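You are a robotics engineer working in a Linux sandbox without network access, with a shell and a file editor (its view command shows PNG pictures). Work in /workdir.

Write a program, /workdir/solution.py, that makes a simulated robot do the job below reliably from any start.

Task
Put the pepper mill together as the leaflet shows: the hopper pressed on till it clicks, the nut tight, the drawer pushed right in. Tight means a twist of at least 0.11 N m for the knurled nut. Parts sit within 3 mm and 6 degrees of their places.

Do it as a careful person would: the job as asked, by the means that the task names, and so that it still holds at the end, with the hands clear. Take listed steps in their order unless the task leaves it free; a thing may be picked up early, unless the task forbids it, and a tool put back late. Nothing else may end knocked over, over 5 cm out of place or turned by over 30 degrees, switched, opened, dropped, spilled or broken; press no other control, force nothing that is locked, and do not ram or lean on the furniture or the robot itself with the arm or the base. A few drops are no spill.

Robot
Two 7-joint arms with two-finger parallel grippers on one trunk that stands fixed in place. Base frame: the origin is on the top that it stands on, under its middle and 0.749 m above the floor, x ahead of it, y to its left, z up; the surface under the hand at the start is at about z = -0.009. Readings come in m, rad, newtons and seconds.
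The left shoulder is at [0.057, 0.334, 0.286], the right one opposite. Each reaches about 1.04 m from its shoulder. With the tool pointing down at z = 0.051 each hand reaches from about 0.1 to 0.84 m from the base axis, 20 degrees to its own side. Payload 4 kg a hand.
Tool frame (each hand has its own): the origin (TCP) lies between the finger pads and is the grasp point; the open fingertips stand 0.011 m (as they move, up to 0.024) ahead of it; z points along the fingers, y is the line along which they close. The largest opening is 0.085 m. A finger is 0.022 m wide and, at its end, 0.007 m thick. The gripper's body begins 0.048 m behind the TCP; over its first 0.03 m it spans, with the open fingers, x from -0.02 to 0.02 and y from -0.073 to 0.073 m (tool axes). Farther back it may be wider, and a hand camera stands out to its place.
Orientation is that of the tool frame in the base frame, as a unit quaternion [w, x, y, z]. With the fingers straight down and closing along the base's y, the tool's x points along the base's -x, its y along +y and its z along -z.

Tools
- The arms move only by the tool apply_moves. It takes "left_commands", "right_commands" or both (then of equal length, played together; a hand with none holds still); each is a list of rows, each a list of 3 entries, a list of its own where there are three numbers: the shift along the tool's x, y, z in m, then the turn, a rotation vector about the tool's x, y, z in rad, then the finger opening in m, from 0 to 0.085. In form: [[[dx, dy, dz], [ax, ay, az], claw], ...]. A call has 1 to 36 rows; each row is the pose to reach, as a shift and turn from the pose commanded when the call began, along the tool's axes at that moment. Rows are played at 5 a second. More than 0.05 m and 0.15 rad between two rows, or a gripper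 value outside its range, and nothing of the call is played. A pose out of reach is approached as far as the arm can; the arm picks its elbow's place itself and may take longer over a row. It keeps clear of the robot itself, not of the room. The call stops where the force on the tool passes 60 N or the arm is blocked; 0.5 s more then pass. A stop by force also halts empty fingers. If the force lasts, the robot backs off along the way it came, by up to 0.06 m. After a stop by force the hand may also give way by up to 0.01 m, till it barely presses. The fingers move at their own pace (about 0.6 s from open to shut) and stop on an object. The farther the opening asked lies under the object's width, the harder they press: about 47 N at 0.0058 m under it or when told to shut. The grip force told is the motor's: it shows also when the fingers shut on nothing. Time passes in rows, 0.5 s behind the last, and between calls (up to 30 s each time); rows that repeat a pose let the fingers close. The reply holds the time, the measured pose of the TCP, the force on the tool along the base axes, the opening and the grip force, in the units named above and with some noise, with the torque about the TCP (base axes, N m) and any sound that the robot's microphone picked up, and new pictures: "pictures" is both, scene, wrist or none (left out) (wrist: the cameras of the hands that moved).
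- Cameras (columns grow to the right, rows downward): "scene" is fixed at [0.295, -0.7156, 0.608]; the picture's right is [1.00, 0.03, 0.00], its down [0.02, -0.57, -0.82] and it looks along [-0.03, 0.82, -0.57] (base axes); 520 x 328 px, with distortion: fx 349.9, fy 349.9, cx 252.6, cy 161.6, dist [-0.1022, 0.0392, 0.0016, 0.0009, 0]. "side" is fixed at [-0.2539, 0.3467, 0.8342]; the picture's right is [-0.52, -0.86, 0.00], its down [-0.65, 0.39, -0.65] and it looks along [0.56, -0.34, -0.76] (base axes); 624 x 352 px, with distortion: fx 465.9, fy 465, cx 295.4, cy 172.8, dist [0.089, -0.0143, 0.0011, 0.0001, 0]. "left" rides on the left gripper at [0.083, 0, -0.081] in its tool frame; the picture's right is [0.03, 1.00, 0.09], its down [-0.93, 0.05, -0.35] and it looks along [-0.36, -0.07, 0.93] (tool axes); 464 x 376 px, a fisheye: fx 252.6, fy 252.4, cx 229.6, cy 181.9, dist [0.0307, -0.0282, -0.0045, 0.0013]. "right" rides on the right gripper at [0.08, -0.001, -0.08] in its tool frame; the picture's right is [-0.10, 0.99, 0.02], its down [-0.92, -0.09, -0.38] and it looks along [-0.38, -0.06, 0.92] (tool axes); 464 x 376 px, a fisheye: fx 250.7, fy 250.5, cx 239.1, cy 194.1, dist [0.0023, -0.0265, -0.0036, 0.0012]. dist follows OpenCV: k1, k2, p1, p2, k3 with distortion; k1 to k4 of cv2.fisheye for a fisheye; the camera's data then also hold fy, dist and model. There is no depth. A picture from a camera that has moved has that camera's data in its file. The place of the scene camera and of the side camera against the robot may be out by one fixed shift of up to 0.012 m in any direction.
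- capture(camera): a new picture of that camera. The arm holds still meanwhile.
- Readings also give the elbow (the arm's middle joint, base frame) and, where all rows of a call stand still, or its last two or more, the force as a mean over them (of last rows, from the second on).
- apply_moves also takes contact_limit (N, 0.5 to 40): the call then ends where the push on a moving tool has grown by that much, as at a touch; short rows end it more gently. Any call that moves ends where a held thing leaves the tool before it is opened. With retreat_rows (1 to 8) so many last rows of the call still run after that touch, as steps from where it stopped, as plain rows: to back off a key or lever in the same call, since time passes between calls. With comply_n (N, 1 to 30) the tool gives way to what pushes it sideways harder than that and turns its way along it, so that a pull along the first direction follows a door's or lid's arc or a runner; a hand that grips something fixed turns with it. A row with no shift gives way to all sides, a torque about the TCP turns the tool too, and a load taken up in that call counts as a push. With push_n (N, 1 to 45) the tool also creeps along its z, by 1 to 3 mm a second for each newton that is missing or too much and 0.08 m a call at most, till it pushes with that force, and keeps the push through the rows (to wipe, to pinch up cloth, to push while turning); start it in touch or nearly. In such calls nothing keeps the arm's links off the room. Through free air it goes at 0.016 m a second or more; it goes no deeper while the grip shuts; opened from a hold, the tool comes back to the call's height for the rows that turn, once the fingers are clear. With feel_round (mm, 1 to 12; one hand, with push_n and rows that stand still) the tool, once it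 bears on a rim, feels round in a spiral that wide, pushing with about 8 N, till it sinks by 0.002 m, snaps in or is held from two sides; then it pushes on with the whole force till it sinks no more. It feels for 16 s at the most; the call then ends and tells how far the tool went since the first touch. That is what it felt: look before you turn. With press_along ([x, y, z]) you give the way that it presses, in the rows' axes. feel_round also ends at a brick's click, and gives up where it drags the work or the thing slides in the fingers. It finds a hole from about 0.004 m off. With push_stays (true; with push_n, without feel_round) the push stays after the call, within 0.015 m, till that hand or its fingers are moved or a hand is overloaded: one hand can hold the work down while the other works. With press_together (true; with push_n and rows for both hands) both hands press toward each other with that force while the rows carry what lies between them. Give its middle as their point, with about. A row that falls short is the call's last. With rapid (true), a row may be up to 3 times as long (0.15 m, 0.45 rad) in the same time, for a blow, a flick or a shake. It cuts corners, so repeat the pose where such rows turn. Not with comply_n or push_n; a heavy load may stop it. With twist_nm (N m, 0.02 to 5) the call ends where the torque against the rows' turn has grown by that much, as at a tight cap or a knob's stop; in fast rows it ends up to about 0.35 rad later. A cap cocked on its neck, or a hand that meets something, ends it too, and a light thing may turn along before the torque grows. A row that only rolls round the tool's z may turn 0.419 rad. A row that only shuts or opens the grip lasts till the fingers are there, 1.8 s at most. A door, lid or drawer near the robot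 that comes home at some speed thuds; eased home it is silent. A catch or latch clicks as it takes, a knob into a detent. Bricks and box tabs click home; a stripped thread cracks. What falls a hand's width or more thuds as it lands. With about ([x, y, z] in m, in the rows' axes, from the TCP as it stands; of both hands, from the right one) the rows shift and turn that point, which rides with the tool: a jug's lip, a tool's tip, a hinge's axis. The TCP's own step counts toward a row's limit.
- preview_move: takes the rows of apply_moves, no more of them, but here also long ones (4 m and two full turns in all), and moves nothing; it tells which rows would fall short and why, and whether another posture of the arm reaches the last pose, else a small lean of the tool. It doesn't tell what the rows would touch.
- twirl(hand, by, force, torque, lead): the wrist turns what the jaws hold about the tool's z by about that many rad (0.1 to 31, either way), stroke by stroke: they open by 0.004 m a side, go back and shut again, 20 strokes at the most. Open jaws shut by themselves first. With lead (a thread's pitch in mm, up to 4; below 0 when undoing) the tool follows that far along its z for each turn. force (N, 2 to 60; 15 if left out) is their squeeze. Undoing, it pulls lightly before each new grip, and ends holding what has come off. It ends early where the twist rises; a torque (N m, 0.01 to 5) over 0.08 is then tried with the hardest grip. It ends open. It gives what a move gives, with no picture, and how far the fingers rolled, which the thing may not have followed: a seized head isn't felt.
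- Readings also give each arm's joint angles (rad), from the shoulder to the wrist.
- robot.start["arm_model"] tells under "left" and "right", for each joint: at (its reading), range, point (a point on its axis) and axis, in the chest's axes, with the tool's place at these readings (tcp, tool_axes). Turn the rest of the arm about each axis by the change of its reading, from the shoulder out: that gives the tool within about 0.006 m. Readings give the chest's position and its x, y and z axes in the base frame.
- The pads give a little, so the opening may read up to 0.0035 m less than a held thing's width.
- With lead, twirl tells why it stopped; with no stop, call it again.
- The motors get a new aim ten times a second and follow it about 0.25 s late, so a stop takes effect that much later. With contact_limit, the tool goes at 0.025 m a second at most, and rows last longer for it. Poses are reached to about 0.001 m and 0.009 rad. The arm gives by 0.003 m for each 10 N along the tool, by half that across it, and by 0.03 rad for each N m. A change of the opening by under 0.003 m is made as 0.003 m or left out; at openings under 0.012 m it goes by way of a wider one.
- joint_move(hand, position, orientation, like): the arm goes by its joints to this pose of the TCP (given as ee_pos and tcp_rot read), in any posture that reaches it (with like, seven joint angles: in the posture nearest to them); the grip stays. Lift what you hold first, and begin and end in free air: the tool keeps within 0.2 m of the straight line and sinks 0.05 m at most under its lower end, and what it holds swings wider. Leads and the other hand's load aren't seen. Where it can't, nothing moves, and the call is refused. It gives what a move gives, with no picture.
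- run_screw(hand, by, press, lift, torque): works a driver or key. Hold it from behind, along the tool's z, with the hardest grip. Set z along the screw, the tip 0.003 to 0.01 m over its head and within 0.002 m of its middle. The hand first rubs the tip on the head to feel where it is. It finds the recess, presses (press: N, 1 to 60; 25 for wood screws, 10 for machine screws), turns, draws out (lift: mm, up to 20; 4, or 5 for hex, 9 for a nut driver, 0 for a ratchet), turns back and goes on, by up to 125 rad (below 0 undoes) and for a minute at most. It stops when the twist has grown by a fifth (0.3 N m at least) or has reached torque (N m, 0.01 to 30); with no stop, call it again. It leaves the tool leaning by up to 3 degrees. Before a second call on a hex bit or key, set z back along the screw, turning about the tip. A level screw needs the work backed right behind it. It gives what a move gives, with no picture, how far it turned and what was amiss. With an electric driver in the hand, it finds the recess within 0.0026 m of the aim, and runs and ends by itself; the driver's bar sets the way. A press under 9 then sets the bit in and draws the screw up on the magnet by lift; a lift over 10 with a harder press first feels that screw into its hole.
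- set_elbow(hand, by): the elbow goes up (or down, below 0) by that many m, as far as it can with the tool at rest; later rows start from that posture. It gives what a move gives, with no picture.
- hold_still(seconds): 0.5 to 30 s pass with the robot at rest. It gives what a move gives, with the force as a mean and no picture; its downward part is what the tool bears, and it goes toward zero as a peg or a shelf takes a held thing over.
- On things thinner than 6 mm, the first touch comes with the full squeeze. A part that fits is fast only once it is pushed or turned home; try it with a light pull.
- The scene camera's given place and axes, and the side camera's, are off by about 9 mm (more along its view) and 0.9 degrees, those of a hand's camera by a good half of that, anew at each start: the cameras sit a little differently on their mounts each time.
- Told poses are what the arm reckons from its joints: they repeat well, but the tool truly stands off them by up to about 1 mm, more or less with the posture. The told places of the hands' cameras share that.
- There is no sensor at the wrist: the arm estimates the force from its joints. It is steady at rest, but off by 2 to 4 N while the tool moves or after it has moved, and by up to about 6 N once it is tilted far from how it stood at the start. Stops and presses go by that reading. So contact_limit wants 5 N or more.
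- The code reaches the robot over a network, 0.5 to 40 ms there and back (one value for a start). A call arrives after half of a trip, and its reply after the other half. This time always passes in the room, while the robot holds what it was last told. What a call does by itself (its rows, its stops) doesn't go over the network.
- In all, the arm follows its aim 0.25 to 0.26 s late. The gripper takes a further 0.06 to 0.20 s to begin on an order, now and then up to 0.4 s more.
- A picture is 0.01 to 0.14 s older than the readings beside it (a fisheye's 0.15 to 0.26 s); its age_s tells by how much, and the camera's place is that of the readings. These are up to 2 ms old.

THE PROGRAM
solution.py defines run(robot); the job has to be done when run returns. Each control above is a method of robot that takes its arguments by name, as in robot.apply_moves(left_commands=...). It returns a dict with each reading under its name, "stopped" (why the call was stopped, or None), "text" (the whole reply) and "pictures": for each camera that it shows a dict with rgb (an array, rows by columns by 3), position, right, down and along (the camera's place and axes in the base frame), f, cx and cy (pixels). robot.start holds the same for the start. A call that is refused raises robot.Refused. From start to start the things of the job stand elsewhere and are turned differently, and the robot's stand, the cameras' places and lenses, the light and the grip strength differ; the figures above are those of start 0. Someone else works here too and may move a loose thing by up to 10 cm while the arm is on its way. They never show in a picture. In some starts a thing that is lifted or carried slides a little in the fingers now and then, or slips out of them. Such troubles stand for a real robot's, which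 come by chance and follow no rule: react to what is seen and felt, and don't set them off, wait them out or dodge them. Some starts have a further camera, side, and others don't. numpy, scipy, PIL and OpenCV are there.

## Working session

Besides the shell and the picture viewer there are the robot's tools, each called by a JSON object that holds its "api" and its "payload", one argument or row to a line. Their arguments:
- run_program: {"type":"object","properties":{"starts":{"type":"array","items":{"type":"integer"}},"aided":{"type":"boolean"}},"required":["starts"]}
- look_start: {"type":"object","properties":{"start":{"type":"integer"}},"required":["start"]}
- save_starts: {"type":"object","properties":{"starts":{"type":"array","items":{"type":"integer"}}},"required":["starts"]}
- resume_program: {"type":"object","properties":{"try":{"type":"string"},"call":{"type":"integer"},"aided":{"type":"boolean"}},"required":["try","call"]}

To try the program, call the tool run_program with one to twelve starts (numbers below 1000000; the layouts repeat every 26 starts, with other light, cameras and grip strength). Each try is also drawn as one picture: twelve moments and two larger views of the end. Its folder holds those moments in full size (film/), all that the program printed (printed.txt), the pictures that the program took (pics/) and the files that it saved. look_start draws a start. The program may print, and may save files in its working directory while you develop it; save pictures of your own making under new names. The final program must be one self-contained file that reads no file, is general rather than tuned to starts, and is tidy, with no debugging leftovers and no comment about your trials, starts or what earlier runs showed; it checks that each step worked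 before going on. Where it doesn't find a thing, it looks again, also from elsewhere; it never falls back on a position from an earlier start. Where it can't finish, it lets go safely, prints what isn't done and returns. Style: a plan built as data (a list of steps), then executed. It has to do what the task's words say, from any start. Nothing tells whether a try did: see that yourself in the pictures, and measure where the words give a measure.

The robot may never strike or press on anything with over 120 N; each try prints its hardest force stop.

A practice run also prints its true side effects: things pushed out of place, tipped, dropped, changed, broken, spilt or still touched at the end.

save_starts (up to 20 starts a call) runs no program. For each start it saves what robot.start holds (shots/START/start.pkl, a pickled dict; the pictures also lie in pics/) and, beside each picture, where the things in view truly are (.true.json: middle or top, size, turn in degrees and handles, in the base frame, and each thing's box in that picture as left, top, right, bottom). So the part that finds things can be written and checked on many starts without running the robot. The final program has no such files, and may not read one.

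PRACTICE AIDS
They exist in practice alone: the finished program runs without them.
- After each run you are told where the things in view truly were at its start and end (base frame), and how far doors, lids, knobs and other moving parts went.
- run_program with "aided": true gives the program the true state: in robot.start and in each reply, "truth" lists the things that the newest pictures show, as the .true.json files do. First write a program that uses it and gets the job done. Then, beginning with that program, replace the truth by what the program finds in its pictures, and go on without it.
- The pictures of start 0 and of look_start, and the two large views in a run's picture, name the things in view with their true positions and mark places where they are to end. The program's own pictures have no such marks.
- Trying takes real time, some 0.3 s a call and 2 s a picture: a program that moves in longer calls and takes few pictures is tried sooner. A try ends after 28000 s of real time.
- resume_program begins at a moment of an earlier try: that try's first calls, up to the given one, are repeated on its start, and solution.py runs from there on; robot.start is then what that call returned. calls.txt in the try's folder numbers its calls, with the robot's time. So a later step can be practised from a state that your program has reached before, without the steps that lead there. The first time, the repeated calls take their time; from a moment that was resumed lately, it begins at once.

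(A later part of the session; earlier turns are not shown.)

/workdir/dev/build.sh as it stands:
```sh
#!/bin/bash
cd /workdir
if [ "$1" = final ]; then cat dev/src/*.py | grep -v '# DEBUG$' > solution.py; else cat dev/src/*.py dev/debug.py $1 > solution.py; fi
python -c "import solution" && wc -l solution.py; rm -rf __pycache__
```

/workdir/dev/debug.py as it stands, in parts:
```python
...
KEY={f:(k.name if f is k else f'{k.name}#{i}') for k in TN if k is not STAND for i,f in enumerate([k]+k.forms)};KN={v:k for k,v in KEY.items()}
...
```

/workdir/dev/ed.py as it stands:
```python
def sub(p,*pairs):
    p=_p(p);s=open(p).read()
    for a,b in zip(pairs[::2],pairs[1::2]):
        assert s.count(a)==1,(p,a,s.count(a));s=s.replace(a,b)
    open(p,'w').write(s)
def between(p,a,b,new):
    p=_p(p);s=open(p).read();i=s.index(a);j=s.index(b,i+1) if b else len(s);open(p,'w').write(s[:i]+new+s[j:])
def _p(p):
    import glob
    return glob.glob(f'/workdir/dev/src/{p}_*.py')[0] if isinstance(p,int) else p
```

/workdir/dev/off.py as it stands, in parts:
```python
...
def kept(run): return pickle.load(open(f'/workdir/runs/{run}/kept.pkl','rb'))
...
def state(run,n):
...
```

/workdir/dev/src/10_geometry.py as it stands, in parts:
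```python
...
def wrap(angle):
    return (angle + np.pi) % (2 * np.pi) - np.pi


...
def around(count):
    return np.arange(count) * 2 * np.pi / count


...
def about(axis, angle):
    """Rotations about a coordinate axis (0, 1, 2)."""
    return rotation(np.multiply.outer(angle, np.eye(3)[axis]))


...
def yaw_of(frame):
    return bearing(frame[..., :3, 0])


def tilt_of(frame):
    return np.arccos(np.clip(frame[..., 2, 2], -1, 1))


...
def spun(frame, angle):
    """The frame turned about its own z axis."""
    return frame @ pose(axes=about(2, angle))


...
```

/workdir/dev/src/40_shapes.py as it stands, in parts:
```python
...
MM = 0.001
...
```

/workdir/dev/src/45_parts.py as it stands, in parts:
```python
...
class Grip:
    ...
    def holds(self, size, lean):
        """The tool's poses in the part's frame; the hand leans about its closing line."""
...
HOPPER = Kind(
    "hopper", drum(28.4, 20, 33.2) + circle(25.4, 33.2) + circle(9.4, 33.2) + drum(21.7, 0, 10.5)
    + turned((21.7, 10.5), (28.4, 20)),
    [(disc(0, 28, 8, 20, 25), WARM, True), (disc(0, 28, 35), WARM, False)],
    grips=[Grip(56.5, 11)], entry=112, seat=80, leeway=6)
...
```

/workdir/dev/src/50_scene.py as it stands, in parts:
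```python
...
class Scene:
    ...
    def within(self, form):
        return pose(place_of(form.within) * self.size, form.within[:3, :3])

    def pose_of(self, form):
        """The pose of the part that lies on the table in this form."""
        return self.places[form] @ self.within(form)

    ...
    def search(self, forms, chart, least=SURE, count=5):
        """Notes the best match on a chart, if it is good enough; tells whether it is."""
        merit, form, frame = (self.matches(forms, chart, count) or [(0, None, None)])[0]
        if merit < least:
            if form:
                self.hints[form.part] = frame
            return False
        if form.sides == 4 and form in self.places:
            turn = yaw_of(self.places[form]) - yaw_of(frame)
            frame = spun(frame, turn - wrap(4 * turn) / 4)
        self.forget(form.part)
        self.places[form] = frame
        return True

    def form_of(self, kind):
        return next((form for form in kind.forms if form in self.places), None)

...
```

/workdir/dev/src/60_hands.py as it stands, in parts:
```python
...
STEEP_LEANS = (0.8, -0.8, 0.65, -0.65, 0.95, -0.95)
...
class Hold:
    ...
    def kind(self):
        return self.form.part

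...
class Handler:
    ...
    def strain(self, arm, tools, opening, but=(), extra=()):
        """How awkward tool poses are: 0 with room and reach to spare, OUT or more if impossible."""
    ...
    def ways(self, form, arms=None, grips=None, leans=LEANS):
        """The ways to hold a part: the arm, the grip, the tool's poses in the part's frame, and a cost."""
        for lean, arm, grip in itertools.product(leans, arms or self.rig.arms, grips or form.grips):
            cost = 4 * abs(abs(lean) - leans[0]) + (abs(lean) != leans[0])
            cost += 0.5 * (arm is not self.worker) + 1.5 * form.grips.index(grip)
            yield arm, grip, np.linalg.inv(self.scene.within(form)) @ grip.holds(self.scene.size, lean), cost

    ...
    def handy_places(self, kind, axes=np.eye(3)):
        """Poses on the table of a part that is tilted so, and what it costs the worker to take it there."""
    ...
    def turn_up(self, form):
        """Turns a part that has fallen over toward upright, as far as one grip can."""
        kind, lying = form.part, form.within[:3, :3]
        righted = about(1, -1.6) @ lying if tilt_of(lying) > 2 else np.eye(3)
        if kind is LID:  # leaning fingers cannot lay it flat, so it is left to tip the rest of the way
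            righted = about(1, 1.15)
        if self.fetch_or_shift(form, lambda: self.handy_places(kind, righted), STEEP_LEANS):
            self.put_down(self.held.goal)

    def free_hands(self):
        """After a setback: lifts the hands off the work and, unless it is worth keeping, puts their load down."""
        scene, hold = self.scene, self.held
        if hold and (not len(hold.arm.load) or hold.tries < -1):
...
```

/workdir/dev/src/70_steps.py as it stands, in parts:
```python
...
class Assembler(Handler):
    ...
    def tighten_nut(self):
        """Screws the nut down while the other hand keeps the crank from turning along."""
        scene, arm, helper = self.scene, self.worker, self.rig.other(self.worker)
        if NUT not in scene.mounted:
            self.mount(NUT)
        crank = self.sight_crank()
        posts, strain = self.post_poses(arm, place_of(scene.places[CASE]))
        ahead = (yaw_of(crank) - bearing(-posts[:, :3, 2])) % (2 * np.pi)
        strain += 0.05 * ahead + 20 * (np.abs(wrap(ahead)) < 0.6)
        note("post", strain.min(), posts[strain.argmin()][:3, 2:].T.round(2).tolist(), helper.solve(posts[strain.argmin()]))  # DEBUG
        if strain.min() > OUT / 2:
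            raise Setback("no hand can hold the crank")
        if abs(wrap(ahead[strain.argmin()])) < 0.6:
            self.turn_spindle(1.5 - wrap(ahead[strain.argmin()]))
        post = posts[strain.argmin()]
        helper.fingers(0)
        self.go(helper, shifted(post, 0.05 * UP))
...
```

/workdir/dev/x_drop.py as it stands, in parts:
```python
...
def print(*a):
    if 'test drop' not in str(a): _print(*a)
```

{"api": "run_program", "payload": {
  "starts": [39,40,41,43,44,45],
  "aided": true
}}

```text
start 39: the program ran to its end; ended at 2520 s after 1662 calls; force stops 0; side effects: mill hopper was dropped, not set down; mill ring was dropped, not set down; picture: runs/044_start39/film.png
truly, at the start (base frame, m): pepper mill case middle [0.365, -0.257, 0.032], turned 115.0 degrees; grinder spindle middle [0.172, -0.232, 0.044], turned 16.0 degrees; burr ring middle [0.309, 0.098, 0.002], turned 144.0 degrees; hopper lid middle [0.343, -0.106, -0.002], turned -111.0 degrees; crank middle [0.268, -0.099, 0.009], turned 114.0 degrees; pepper drawer middle [0.219, 0.017, 0.01], turned 145.0 degrees; brass hopper middle [0.066, 0.193, 0.009], turned 43.0 degrees; knurled nut middle [0.194, 0.349, 0.001], turned 54.0 degrees; pepper mill leaflet middle [0.566, -0.086, 0.129], turned -93.0 degrees; pillar candle middle [0.351, -0.401, 0.024], turned -104.0 degrees; brass finial middle [0.293, -0.41, 0.003], turned -55.0 degrees; wide pane middle [0.282, -0.517, 0.057], turned 5.0 degrees; brass finial middle [0.312, -0.456, 0.003], turned -87.0 degrees; wide pane middle [0.286, -0.56, 0.057], turned 5.0 degrees; brass finial middle [0.228, -0.466, 0.003], turned -85.0 degrees; brass finial middle [0.191, -0.402, 0.003], turned -64.0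 degrees
truly, at the end (base frame, m): pepper mill case middle [0.313, -0.273, 0.032], turned 148.0 degrees; grinder spindle middle [0.312, -0.273, 0.088], turned 146.0 degrees; burr ring middle [0.313, -0.273, 0.072], turned -78.0 degrees; hopper lid middle [0.312, -0.273, 0.11], turned -49.0 degrees; crank middle [0.287, -0.257, 0.131], turned 147.0 degrees; pepper drawer middle [0.321, -0.26, 0.02], turned 148.0 degrees; brass hopper middle [0.313, -0.273, 0.088], turned -57.0 degrees; knurled nut middle [0.312, -0.272, 0.134], turned -110.0 degrees
the hopper on the case: the right hand did not get to its place
the drawer right in: the drawer is not right in
The pepper mill is put together.

start 40: the program ran to its end; ended at 6032 s after 3905 calls; force stops 0; side effects: mill spindle was dropped, not set down; mill hopper was dropped, not set down; picture: runs/044_start40/film.png
truly, at the start (base frame, m): pepper mill case middle [0.258, 0.197, 0.038], turned -94.0 degrees; grinder spindle middle [0.068, 0.096, 0.049], turned 77.0 degrees; burr ring middle [0.321, 0.392, 0.009], turned -154.0 degrees; hopper lid middle [0.047, 0.2, 0.004], turned -35.0 degrees; crank middle [0.276, -0.014, 0.015], turned -126.0 degrees; pepper drawer middle [0.175, 0.33, 0.017], turned -61.0 degrees; brass hopper middle [0.264, 0.511, 0.015], turned 85.0 degrees; knurled nut middle [-0.014, 0.405, 0.008], turned 1.0 degrees; pillar candle middle [0.317, -0.127, 0.034], turned -43.0 degrees; pepper mill leaflet middle [0.489, 0.291, 0.124], turned -80.0 degrees; brass finial middle [0.231, -0.07, 0.01], turned -111.0 degrees; brass finial middle [0.168, -0.042, 0.01], turned -122.0 degrees; brass finial middle [0.22, -0.113, 0.01], turned -90.0 degrees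; wide pane middle [0.228, -0.193, 0.062], turned 6.0 degrees; wide pane middle [0.232, -0.235, 0.062], turned 6.0 degrees; brass finial middle [0.173, -0.142, 0.01], turned -84.0 degrees
truly, at the end (base frame, m): pepper mill case middle [0.275, 0.203, 0.038], turned -3.0 degrees; grinder spindle middle [0.275, 0.206, 0.091], turned -63.0 degrees; burr ring middle [0.276, 0.203, 0.076], turned 177.0 degrees; hopper lid middle [0.047, 0.2, 0.004], turned -35.0 degrees; crank middle [0.276, -0.014, 0.015], turned -126.0 degrees; pepper drawer middle [0.173, 0.33, 0.017], turned -62.0 degrees; brass hopper middle [0.375, -0.024, 0.015], turned -111.0 degrees; knurled nut middle [-0.014, 0.405, 0.008], turned 1.0 degrees
the case in reach of both hands: the part slipped out of the right hand
the spindle in the case: the part slipped out of the right hand
the burr ring in the case: the part slipped out of the left hand
the hopper on the case: the part slipped out of the left hand
the hopper on the case: there is no way to take the hopper to the mill
the hopper on the case: there is no way to take the hopper to the mill
the hopper on the case: the part slipped out of the right hand
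the hopper on the case: the part slipped out of the right hand
the hopper on the case: there is no way to take the hopper to the mill
the hopper on the case: there is no way to take the hopper to the mill
the hopper on the case: the part slipped out of the right hand
the hopper on the case: there is no way to take the hopper to the mill
the hopper on the case: there is no way to take the hopper to the mill
the hopper on the case: the part slipped out of the right hand
Not done: the hopper on the case; the hopper clicked home; the lid on the hopper; the crank on the spindle's square; the crank seen on the spindle; the nut on the thread; the nut tight; the crank pointing as on the leaflet; the drawer in its opening; the drawer right in

start 41: the program ran to its end; ended at 1978 s after 1245 calls; force stops 0; side effects: none; picture: runs/044_start41/film.png
truly, at the start (base frame, m): pepper mill case middle [0.312, 0.088, 0.036], turned 0.0 degrees; grinder spindle middle [0.114, -0.045, 0.048], turned -64.0 degrees; burr ring middle [0.325, 0.349, 0.006], turned 162.0 degrees; hopper lid middle [0.249, -0.045, 0.002], turned -153.0 degrees; crank middle [0.198, 0.091, 0.013], turned -95.0 degrees; pepper drawer middle [0.179, 0.235, 0.014], turned 85.0 degrees; brass hopper middle [0.227, 0.456, 0.013], turned 80.0 degrees; knurled nut middle [0.375, 0.161, 0.005], turned 137.0 degrees; pepper mill leaflet middle [0.553, 0.084, 0.122], turned -102.0 degrees; pillar candle middle [0.353, -0.212, 0.027], turned -145.0 degrees; spindle block middle [0.114, -0.045, 0.007], turned -87.0 degrees; brass finial middle [0.245, -0.227, 0.008], turned -80.0 degrees; brass finial middle [0.183, -0.188, 0.008], turned -102.0 degrees; brass finial middle [0.23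, -0.28, 0.008], turned -90.0 degrees; wide pane middle [0.26, -0.339, 0.057], turned -6.0 degrees
truly, at the end (base frame, m): pepper mill case middle [0.308, 0.095, 0.036], turned -4.0 degrees; grinder spindle middle [0.309, 0.095, 0.091], turned -4.0 degrees; burr ring middle [0.309, 0.095, 0.075], turned 84.0 degrees; hopper lid middle [0.308, 0.095, 0.113], turned 85.0 degrees; crank middle [0.338, 0.092, 0.133], turned -5.0 degrees; pepper drawer middle [0.306, 0.08, 0.024], turned -4.0 degrees; brass hopper middle [0.308, 0.095, 0.091], turned -114.0 degrees; knurled nut middle [0.309, 0.095, 0.136], turned -152.0 degrees
The pepper mill is put together.

start 43: the program ran to its end; ended at 3453 s after 2150 calls; force stops 0; side effects: none; picture: runs/044_start43/film.png
truly, at the start (base frame, m): pepper mill case middle [0.286, 0.112, 0.04], turned -19.0 degrees; grinder spindle middle [0.197, 0.012, 0.052], turned -83.0 degrees; burr ring middle [0.162, 0.448, 0.008], turned -46.0 degrees; hopper lid middle [0.064, 0.163, 0.003], turned 83.0 degrees; crank middle [0.133, 0.106, 0.015], turned -162.0 degrees; pepper drawer middle [0.288, 0.334, 0.017], turned -136.0 degrees; brass hopper middle [0.322, 0.492, 0.015], turned -86.0 degrees; knurled nut middle [0.137, 0.333, 0.007], turned 63.0 degrees; pepper mill leaflet middle [0.552, 0.103, 0.128], turned -77.0 degrees; pillar candle middle [0.339, -0.168, 0.03], turned -47.0 degrees; brass finial middle [0.275, -0.115, 0.008], turned -92.0 degrees; spindle block middle [0.197, 0.012, 0.008], turned -87.0 degrees; brass finial middle [0.225, -0.143, 0.008], turned -63.0 degrees; brass finial middle [0.24, -0.186, 0.008], turned -48.0 degrees; wide pane middle [0.256, -0.279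, 0.056], turned -3.0 degrees
truly, at the end (base frame, m): pepper mill case middle [0.307, 0.153, 0.04], turned 3.0 degrees; grinder spindle middle [0.307, 0.153, 0.099], turned 30.0 degrees; burr ring middle [0.306, 0.153, 0.082], turned -100.0 degrees; hopper lid middle [0.307, 0.153, 0.122], turned 6.0 degrees; crank middle [0.323, 0.124, 0.142], turned -60.0 degrees; pepper drawer middle [0.288, 0.334, 0.017], turned -136.0 degrees; brass hopper middle [0.307, 0.153, 0.099], turned -167.0 degrees; knurled nut middle [0.115, 0.311, 0.009], turned -90.0 degrees
the nut on the thread: there is no way to take the nut
the nut on the thread: the nut is not where it was seen
the nut on the thread: the nut does not seem to stand upright
the nut on the thread: the nut is not where it was seen
the nut on the thread: the nut was not found
the nut on the thread: there is no way to take the nut
the nut on the thread: the nut is not where it was seen
the nut on the thread: there is no way to take the nut
the nut on the thread: there is no way to take the nut
the nut on the thread: the nut is not where it was seen
the nut on the thread: the nut was not found
Not done: the nut on the thread; the nut tight; the crank pointing as on the leaflet; the drawer in its opening; the drawer right in

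start 44: the program ran to its end; ended at 2947 s after 1979 calls; force stops 0; side effects: none; picture: runs/044_start44/film.png
truly, at the start (base frame, m): pepper mill case middle [0.078, -0.17, 0.036], turned -64.0 degrees; grinder spindle middle [0.231, -0.259, 0.048], turned 87.0 degrees; burr ring middle [0.272, 0.033, 0.007], turned -53.0 degrees; hopper lid middle [0.268, -0.385, 0.002], turned -12.0 degrees; crank middle [0.336, -0.237, 0.013], turned 101.0 degrees; pepper drawer middle [0.263, -0.146, 0.015], turned -131.0 degrees; brass hopper middle [0.077, 0.135, 0.013], turned 76.0 degrees; knurled nut middle [0.096, 0.028, 0.006], turned -155.0 degrees; pillar candle middle [0.355, -0.488, 0.031], turned -77.0 degrees; pepper mill leaflet middle [0.5, -0.115, 0.128], turned -95.0 degrees; wide pane middle [0.247, -0.589, 0.06], turned -8.0 degrees; brass finial middle [0.255, -0.461, 0.007], turned -94.0 degrees; wide pane middle [0.241, -0.631, 0.06], turned -8.0 degrees; brass finial middle [0.258, -0.527, 0.007], turned -87.0 degrees; narrow pane middle [0.235, -0.673, 0.06], turned -8.0 degrees; brass finial middle [0.21, -0.521, 0.007], turned -84.0 degrees
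truly, at the end (base frame, m): pepper mill case middle [0.331, 0.132, 0.036], turned -42.0 degrees; grinder spindle middle [0.332, 0.132, 0.091], turned 49.0 degrees; burr ring middle [0.331, 0.133, 0.075], turned -138.0 degrees; hopper lid middle [0.331, 0.133, 0.113], turned 79.0 degrees; crank middle [0.354, 0.112, 0.131], turned -41.0 degrees; pepper drawer middle [0.321, 0.121, 0.024], turned -42.0 degrees; brass hopper middle [0.331, 0.132, 0.092], turned -100.0 degrees; knurled nut middle [0.332, 0.132, 0.141], turned -111.0 degrees
the spindle in the case: the spindle has been moved
the nut tight: the left hand was stopped: stopped in row 7 (left hand): the arm was blocked; the commanded pose is now the measured one
the nut tight: the left hand was stopped: stopped in row 4 (left hand): the arm was blocked; the commanded pose is now the measured one
the nut tight: the left hand was stopped: stopped in row 9 (left hand): the arm was blocked; the commanded pose is now the measured one
the nut tight: the left hand was stopped on its way up
the nut tight: the left hand was stopped: stopped in row 4 (left hand): the arm was blocked; the commanded pose is now the measured one
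the crank pointing as on the leaflet: the left hand was stopped on its way up
Not done: the nut tight

start 45: the program ran to its end; ended at 2121 s after 1315 calls; force stops 0; side effects: none; picture: runs/044_start45/film.png
truly, at the start (base frame, m): pepper mill case middle [0.32, -0.22, 0.032], turned 89.0 degrees; grinder spindle middle [0.078, -0.132, 0.044], turned 70.0 degrees; burr ring middle [0.23, 0.007, 0.002], turned -21.0 degrees; hopper lid middle [0.178, -0.149, -0.002], turned -127.0 degrees; crank middle [0.219, -0.076, 0.009], turned -27.0 degrees; pepper drawer middle [0.14, 0.036, 0.01], turned 179.0 degrees; brass hopper middle [0.248, 0.166, 0.009], turned -57.0 degrees; knurled nut middle [0.265, 0.295, 0.001], turned -13.0 degrees; pillar candle middle [0.318, -0.385, 0.025], turned -64.0 degrees; pepper mill leaflet middle [0.546, -0.086, 0.12], turned -76.0 degrees; wide pane middle [0.24, -0.469, 0.05], turned 29.0 degrees; brass finial middle [0.255, -0.375, 0.002], turned -121.0 degrees; wide pane middle [0.26, -0.502, 0.05], turned 29.0 degrees; narrow pane middle [0.279, -0.536, 0.05], turned 29.0 degrees; brass finial middle [0.232, -0.413, 0.002], turned -107.0 degrees; narrow pane middle [0.298, -0.57, 0.05], turned 29.0 degrees
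truly, at the end (base frame, m): pepper mill case middle [0.354, -0.188, 0.032], turned 175.0 degrees; grinder spindle middle [0.354, -0.188, 0.087], turned 171.0 degrees; burr ring middle [0.354, -0.187, 0.071], turned -139.0 degrees; hopper lid middle [0.354, -0.187, 0.109], turned -52.0 degrees; crank middle [0.324, -0.185, 0.13], turned 175.0 degrees; pepper drawer middle [0.355, -0.172, 0.02], turned 175.0 degrees; brass hopper middle [0.354, -0.188, 0.088], turned 102.0 degrees; knurled nut middle [0.353, -0.187, 0.133], turned -142.0 degrees
the crank on the spindle's square: the part slipped out of the left hand
The pepper mill is put together.
```

```bash
cd /workdir; echo == 40; grep -E "DROP|FOUND|!! [^t]|!! the|hold hopper|grip hopper|lower" runs/044_start40/log.txt | cut -c1-110 | awk '{k=$2$3$4$5$6$7; if(k!=p)print; p=k}' | sed -n '5,48p'; echo == 39;  grep -E "  short|cramped|pushed|drawer [0-9]|!! the dr" runs/044_start39/log.txt | cut -c1-200
```

```text
== 40
[299] lower spindle [0. 0. 0.] 0.26 0.0 [-0.19  0.55] [2.2 0.8 0.1]
[331] DROP burr ring [0.32 0.39 0.13]
[361] FOUND burr ring [0.31 0.44] truth [0.308, 0.438, 0.009] 180
[390] !! the part slipped out of the left hand
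[429] FOUND burr ring [0.24 0.32] truth [0.238, 0.319, 0.009] 180
[468] lower burr ring [0. 0. 0.] 0.52 4.2 [-0.41  1.04] [-2.8 -1.   0.9]
[471] hold hopper ('left', 0.0, 56.5, 0.0) 2.75
[499] grip hopper 53.9 53.9 [-0.16 -0.28 -0.05]
[504] DROP hopper [0.26 0.51 0.18]
[544] FOUND hopper [0.26 0.51] truth [0.261, 0.514, 0.015] 0
[544] hold hopper ('left', 0.0, 56.5, 0.0) 2.75
[562] grip hopper 53.9 53.9 [ 0.79 -0.11 -0.09]
[567] !! the part slipped out of the left hand
[602] FOUND hopper#3 [0.37 0.23] truth [0.369, 0.231, 0.015] 180
[602] hold hopper None 14.0
[602] hold hopper ('right', 0.0, 43.5, 3.1) 1.56
[623] grip hopper 40.9 41.5 [ 0.35  0.29 -0.07]
[670] FOUND hopper#3 [ 0.37 -0.03] truth [0.376, -0.025, 0.015] 180
[670] hold hopper None 14.0
[670] hold hopper ('right', 0.0, 56.5, 3.1) 0.06
[704] grip hopper 53.9 53.9 [-0.19 -0.62 -0.24]
[745] FOUND hopper#3 [ 0.38 -0.02] truth [0.376, -0.025, 0.015] 180
[745] hold hopper None 14.0
[745] hold hopper ('right', 0.0, 56.5, 3.1) 0.06
[775] grip hopper 52.7 53.9 [-0.46 -0.53  0.46]
[816] FOUND hopper#3 [ 0.37 -0.02] truth [0.375, -0.025, 0.015] 180
[816] hold hopper None 14.0
[816] hold hopper ('right', 0.0, 56.5, 3.1) 0.06
[846] grip hopper 53.9 53.9 [-0.17  0.04  0.06]
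[888] FOUND hopper#3 [ 0.38 -0.02] truth [0.375, -0.025, 0.015] 180
[888] hold hopper None 14.0
[888] hold hopper ('right', 0.0, 56.5, 3.1) 0.06
[920] grip hopper 53.6 53.9 [-0.18 -0.08 -0.24]
[959] FOUND hopper#3 [ 0.37 -0.02] truth [0.375, -0.025, 0.015] 180
[959] hold hopper None 14.0
[959] hold hopper ('right', 0.0, 56.5, 3.1) 0.06
[991] grip hopper 53.6 53.9 [0.44 0.32 0.64]
[1000] !! there is no way to take the hopper to the mill
[1034] FOUND hopper#3 [ 0.38 -0.03] truth [0.375, -0.026, 0.015] 180
[1034] hold hopper None 14.0
[1034] hold hopper ('right', 0.0, 56.5, 3.1) 0.06
[1066] grip hopper 53.9 53.9 [0.28 0.18 0.04]
[1107] FOUND hopper#3 [ 0.38 -0.02] truth [0.375, -0.025, 0.015] 180
[1107] hold hopper None 14.0
== 39
[507]   short [-0.01 -0.   -0.01] [ 0.   -0.   -0.01] [-0.5 -0.7 -1.9] (array([ 1.31,  0.75,  0.  ,  2.5 , -0.08, -0.91, -0.01]), -0.11198172974626708)
[1446] track drawer 2 0.32 [ 0.24 -0.31]
[1452] track drawer 1 0.53 [-0.36 -0.81]
[1458] grip drawer 62.0 61.9 [ 0.23 -0.2  -0.09]
[1472] drawer 0 [0.23, 0.23, 0.19, 0.19] [ 7.75 -1.87 10.  ] 1.0538550090449768
[1513] track drawer 2 0.4 [0.24 0.05]
[1525] grip drawer 74.1 73.3 [-0.05 -0.29 -0.57]
[1580] track drawer 2 0.39 [ 0.25 -0.62]
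[1584] track drawer 1 0.67 [-0.29  0.01]
[1590] grip drawer 61.6 61.9 [-0.13  0.21  0.08]
[1624] drawer 25 [0.15, 0.2, 0.32, 0.36] [42.75  1.13 10.  ] 1.048060702242227
[1628] pushed False [ 5.  -1.4  3.5] thud
[1638] drawer 0 [0.55, 0.55, 0.55, 0.25] [ 7.93 -0.25 10.  ] -2.4757976512568414
[1638] !! the drawer is not right in
[1644] drawer 0 [0.23, 0.23, 0.38, 0.39] [15.25 -0.04 10.  ] 1.5141202936892977
[1648] pushed False [ 4.7  1.9 -1. ] thud
[1657] drawer 0 [0.43, 0.43, 0.27, 0.24] [ 6.07 -1.1  10.  ] -0.5052234187054762
```

```bash
cd /workdir; echo == 43; grep -E "DROP nut|FOUND nut|!! .*nut|hold nut|grip nut" runs/044_start43/log.txt | cut -c1-110 | head -12; echo == 44; n=$(grep -n "== the nut tight" runs/044_start44/log.txt | head -1 | cut -d: -f1); tail -n +$n runs/044_start44/log.txt | grep -v "err\|track\|!!" | cut -c1-220 | head -30
```

```text
== 43
[1114] hold nut None 14.0
[1114] hold nut ('right', 0.45, 21.5, 0.0) 7.64
[1126] hold nut ('right', 0.45, 21.5, 0.0) 7.09
[1137] grip nut 21.6 22.5 [-0.03 -0.08  0.31]
[1142] DROP nut [0.15 0.33 0.09]
[1179] FOUND nut [0.12 0.31] truth [0.115, 0.311, 0.009] 86
[1179] hold nut None 14.0
[1179] hold nut None 24
[1192] !! there is no way to take the nut
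[1192] hold nut None 14.0
[1192] hold nut None 24
[1192] !! the nut is not where it was seen
== 44
[1509] == the nut tight 2215.5 1509
[1521] crank [0.29, 0.29, 0.29, 0.29, 0.11, 0.11] [-134.72    8.81]
[1521] post 19.013622317900385 [[-0.0, -1.0, -0.07], [0.32, 0.2, 0.14]] (array([ 0.58,  1.13,  0.  ,  2.21, -1.01,  1.39,  0.17]), 0.40157198648534975)
[1526]   cramped left 0.1 [0.57 0.33 0.75] [0.32 0.2  0.19]
[1528]   > apply_moves stopped in row 7 (left hand): the arm was blocked; the commanded pose is now the measured one []  2249.3
[1528] == the nut tight 2249.3 1528
[1528]   cramped left 0.028 [0.49 0.31 0.4 ] [0.57 0.33 0.75]
[1542] crank [0.31, 0.31, 0.31, 0.3, 0.12, 0.12] [-134.91    8.41]
[1542] post 19.8076377492904 [[-0.0, -1.0, -0.07], [0.32, 0.2, 0.14]] (array([ 0.58,  1.13,  0.  ,  2.22, -1.01,  1.39,  1.74]), 0.4007948103589707)
[1547]   cramped left 0.1 [0.57 0.33 0.75] [0.32 0.2  0.19]
[1549]   > apply_moves stopped in row 4 (left hand): the arm was blocked; the commanded pose is now the measured one []  2284.7
[1549] == the nut tight 2284.7 1549
[1549]   cramped left 0.031 [0.49 0.3  0.4 ] [0.57 0.33 0.75]
[1563] crank [0.33, 0.32, 0.32, 0.32, 0.12, 0.12] [-134.99    8.74]
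[1563] post 19.799186397642465 [[-0.0, -1.0, -0.07], [0.32, 0.2, 0.14]] (array([ 0.58,  1.13,  0.  ,  2.22, -1.01,  1.39, -1.4 ]), 0.39980529882760285)
[1568]   cramped left 0.1 [0.57 0.33 0.75] [0.32 0.2  0.19]
[1570]   > apply_moves stopped in row 9 (left hand): the arm was blocked; the commanded pose is now the measured one []  2323.8
[1570] == the nut tight 2323.8 1570
[1570]   cramped left 0.029 [0.48 0.29 0.39] [0.57 0.33 0.75]
[1571]   > apply_moves stopped in row 2 (left hand): the arm was blocked; the commanded pose is now the measured one []  2324.8
[1571] == the nut tight 2324.8 1571
[1571]   cramped left 0.029 [0.48 0.3  0.4 ] [0.57 0.33 0.75]
[1586] crank [0.3, 0.3, 0.29, 0.29, 0.12, 0.12] [-134.79    9.09]
[1586] post 20.026475797095 [[-0.0, -0.93, -0.36], [0.32, 0.19, 0.14]] (array([ 0.52,  0.83,  0.  ,  2.33, -1.06,  1.19,  0.02]), 0.2290639735953972)
[1591]   cramped left 0.095 [0.57 0.33 0.75] [0.32 0.19 0.19]
[1593]   > apply_moves stopped in row 4 (left hand): the arm was blocked; the commanded pose is now the measured one []  2364.4
[1593] == the crank pointing as on the leaflet 2364.4 1593
[1593]   cramped left 0.028 [0.5  0.31 0.37] [0.57 0.33 0.75]
[1594]   > apply_moves stopped in row 4 (left hand): the arm was blocked; the commanded pose is now the measured one []  2365.9
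[1594] == the crank pointing as on the leaflet 2365.9 1594
```

```bash
cd /workdir; cat > /tmp/t.py <<'E'
exec(open('/workdir/dev/off.py').read())
A,sc=state('044_start40',6)
k=[k for k in kept('044_start40') if k['call']>680][0];sc.places={KN[n]:f for n,f in k['places'].items()}
f=sc.form_of(HOPPER);print(KEY[f],sc.size,yaw_of(sc.places[f]))
goals,costs=A.handy_places(HOPPER,about(1,-1.6)@f.within[:3,:3])
for arm,g,H,c in A.ways(f,grips=f.grips[:1],leans=STEEP_LEANS):
    w=g.width*MM*sc.size
    print(arm.name,round(c,1),A.strain(arm,sc.pose_of(f)@H,w+0.016,[f]),[round(A.strain(arm,goals@h,w+0.008,[f]).min(),1) for h in H])
E
python /tmp/t.py
```

```text
hopper#3 0.9531602709257725 -0.12491869867276757
left 0.5 [  1.8  103.28] [100.0, 0.0]
right 0.0 [  2.49 103.26] [100.0, 0.0]
left 0.5 [103.05 101.8 ] [0.0, 100.0]
right 0.0 [103.   102.49] [0.0, 100.0]
left 2.1 [  2.02 103.29] [100.0, 100.0]
right 1.6 [  2.5 103.2] [100.0, 100.0]
left 2.1 [103.     4.42] [0.3, 100.0]
right 1.6 [103.    4.9] [0.0, 100.0]
left 2.1 [104.97 103.79] [100.0, 0.0]
right 1.6 [105.67 103.26] [100.8, 0.0]
left 2.1 [103.79 101.8 ] [0.0, 100.0]
right 1.6 [103.  102.5] [0.0, 100.8]
```

```bash
cd /workdir; cat > /tmp/e.py <<'E'
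exec(open('dev/ed.py').read())
sub(60,'''            righted = about(1, 1.15)
''','''            righted = about(1, 1.15)
        if tilt_of(lying) > 3.1 and not kind.sides:  # it may be tipped to whichever side is handiest
            frames = spun(self.scene.places[form], around(16))
            tools = frames @ form.grips[0].holds(self.scene.size, -0.8)[0]
            strain = [self.strain(arm, spun(tools, turn), 0.07, [form]) for arm in self.rig.arms for turn in around(2)]
            self.scene.places[form] = frames[np.min(strain, 0).argmin()]
''')
sub(50,'''        if form.sides == 4 and form in self.places:
            turn = yaw_of(self.places[form]) - yaw_of(frame)
            frame = spun(frame, turn - wrap(4 * turn) / 4)
''','''        if form.guesses == 1 and form in self.places:  # of the turns that look alike, keep the one it had
            turn = yaw_of(self.places[form]) - yaw_of(frame)
            frame = spun(frame, turn - wrap(form.sides * turn) / max(form.sides, 1))
''')
sub(70,"20 * (np.abs(wrap(ahead)) < 0.6)","4 * (np.abs(wrap(ahead)) < 0.6)")
E
python /tmp/e.py; dev/build.sh
```

```text
2344 solution.py
```

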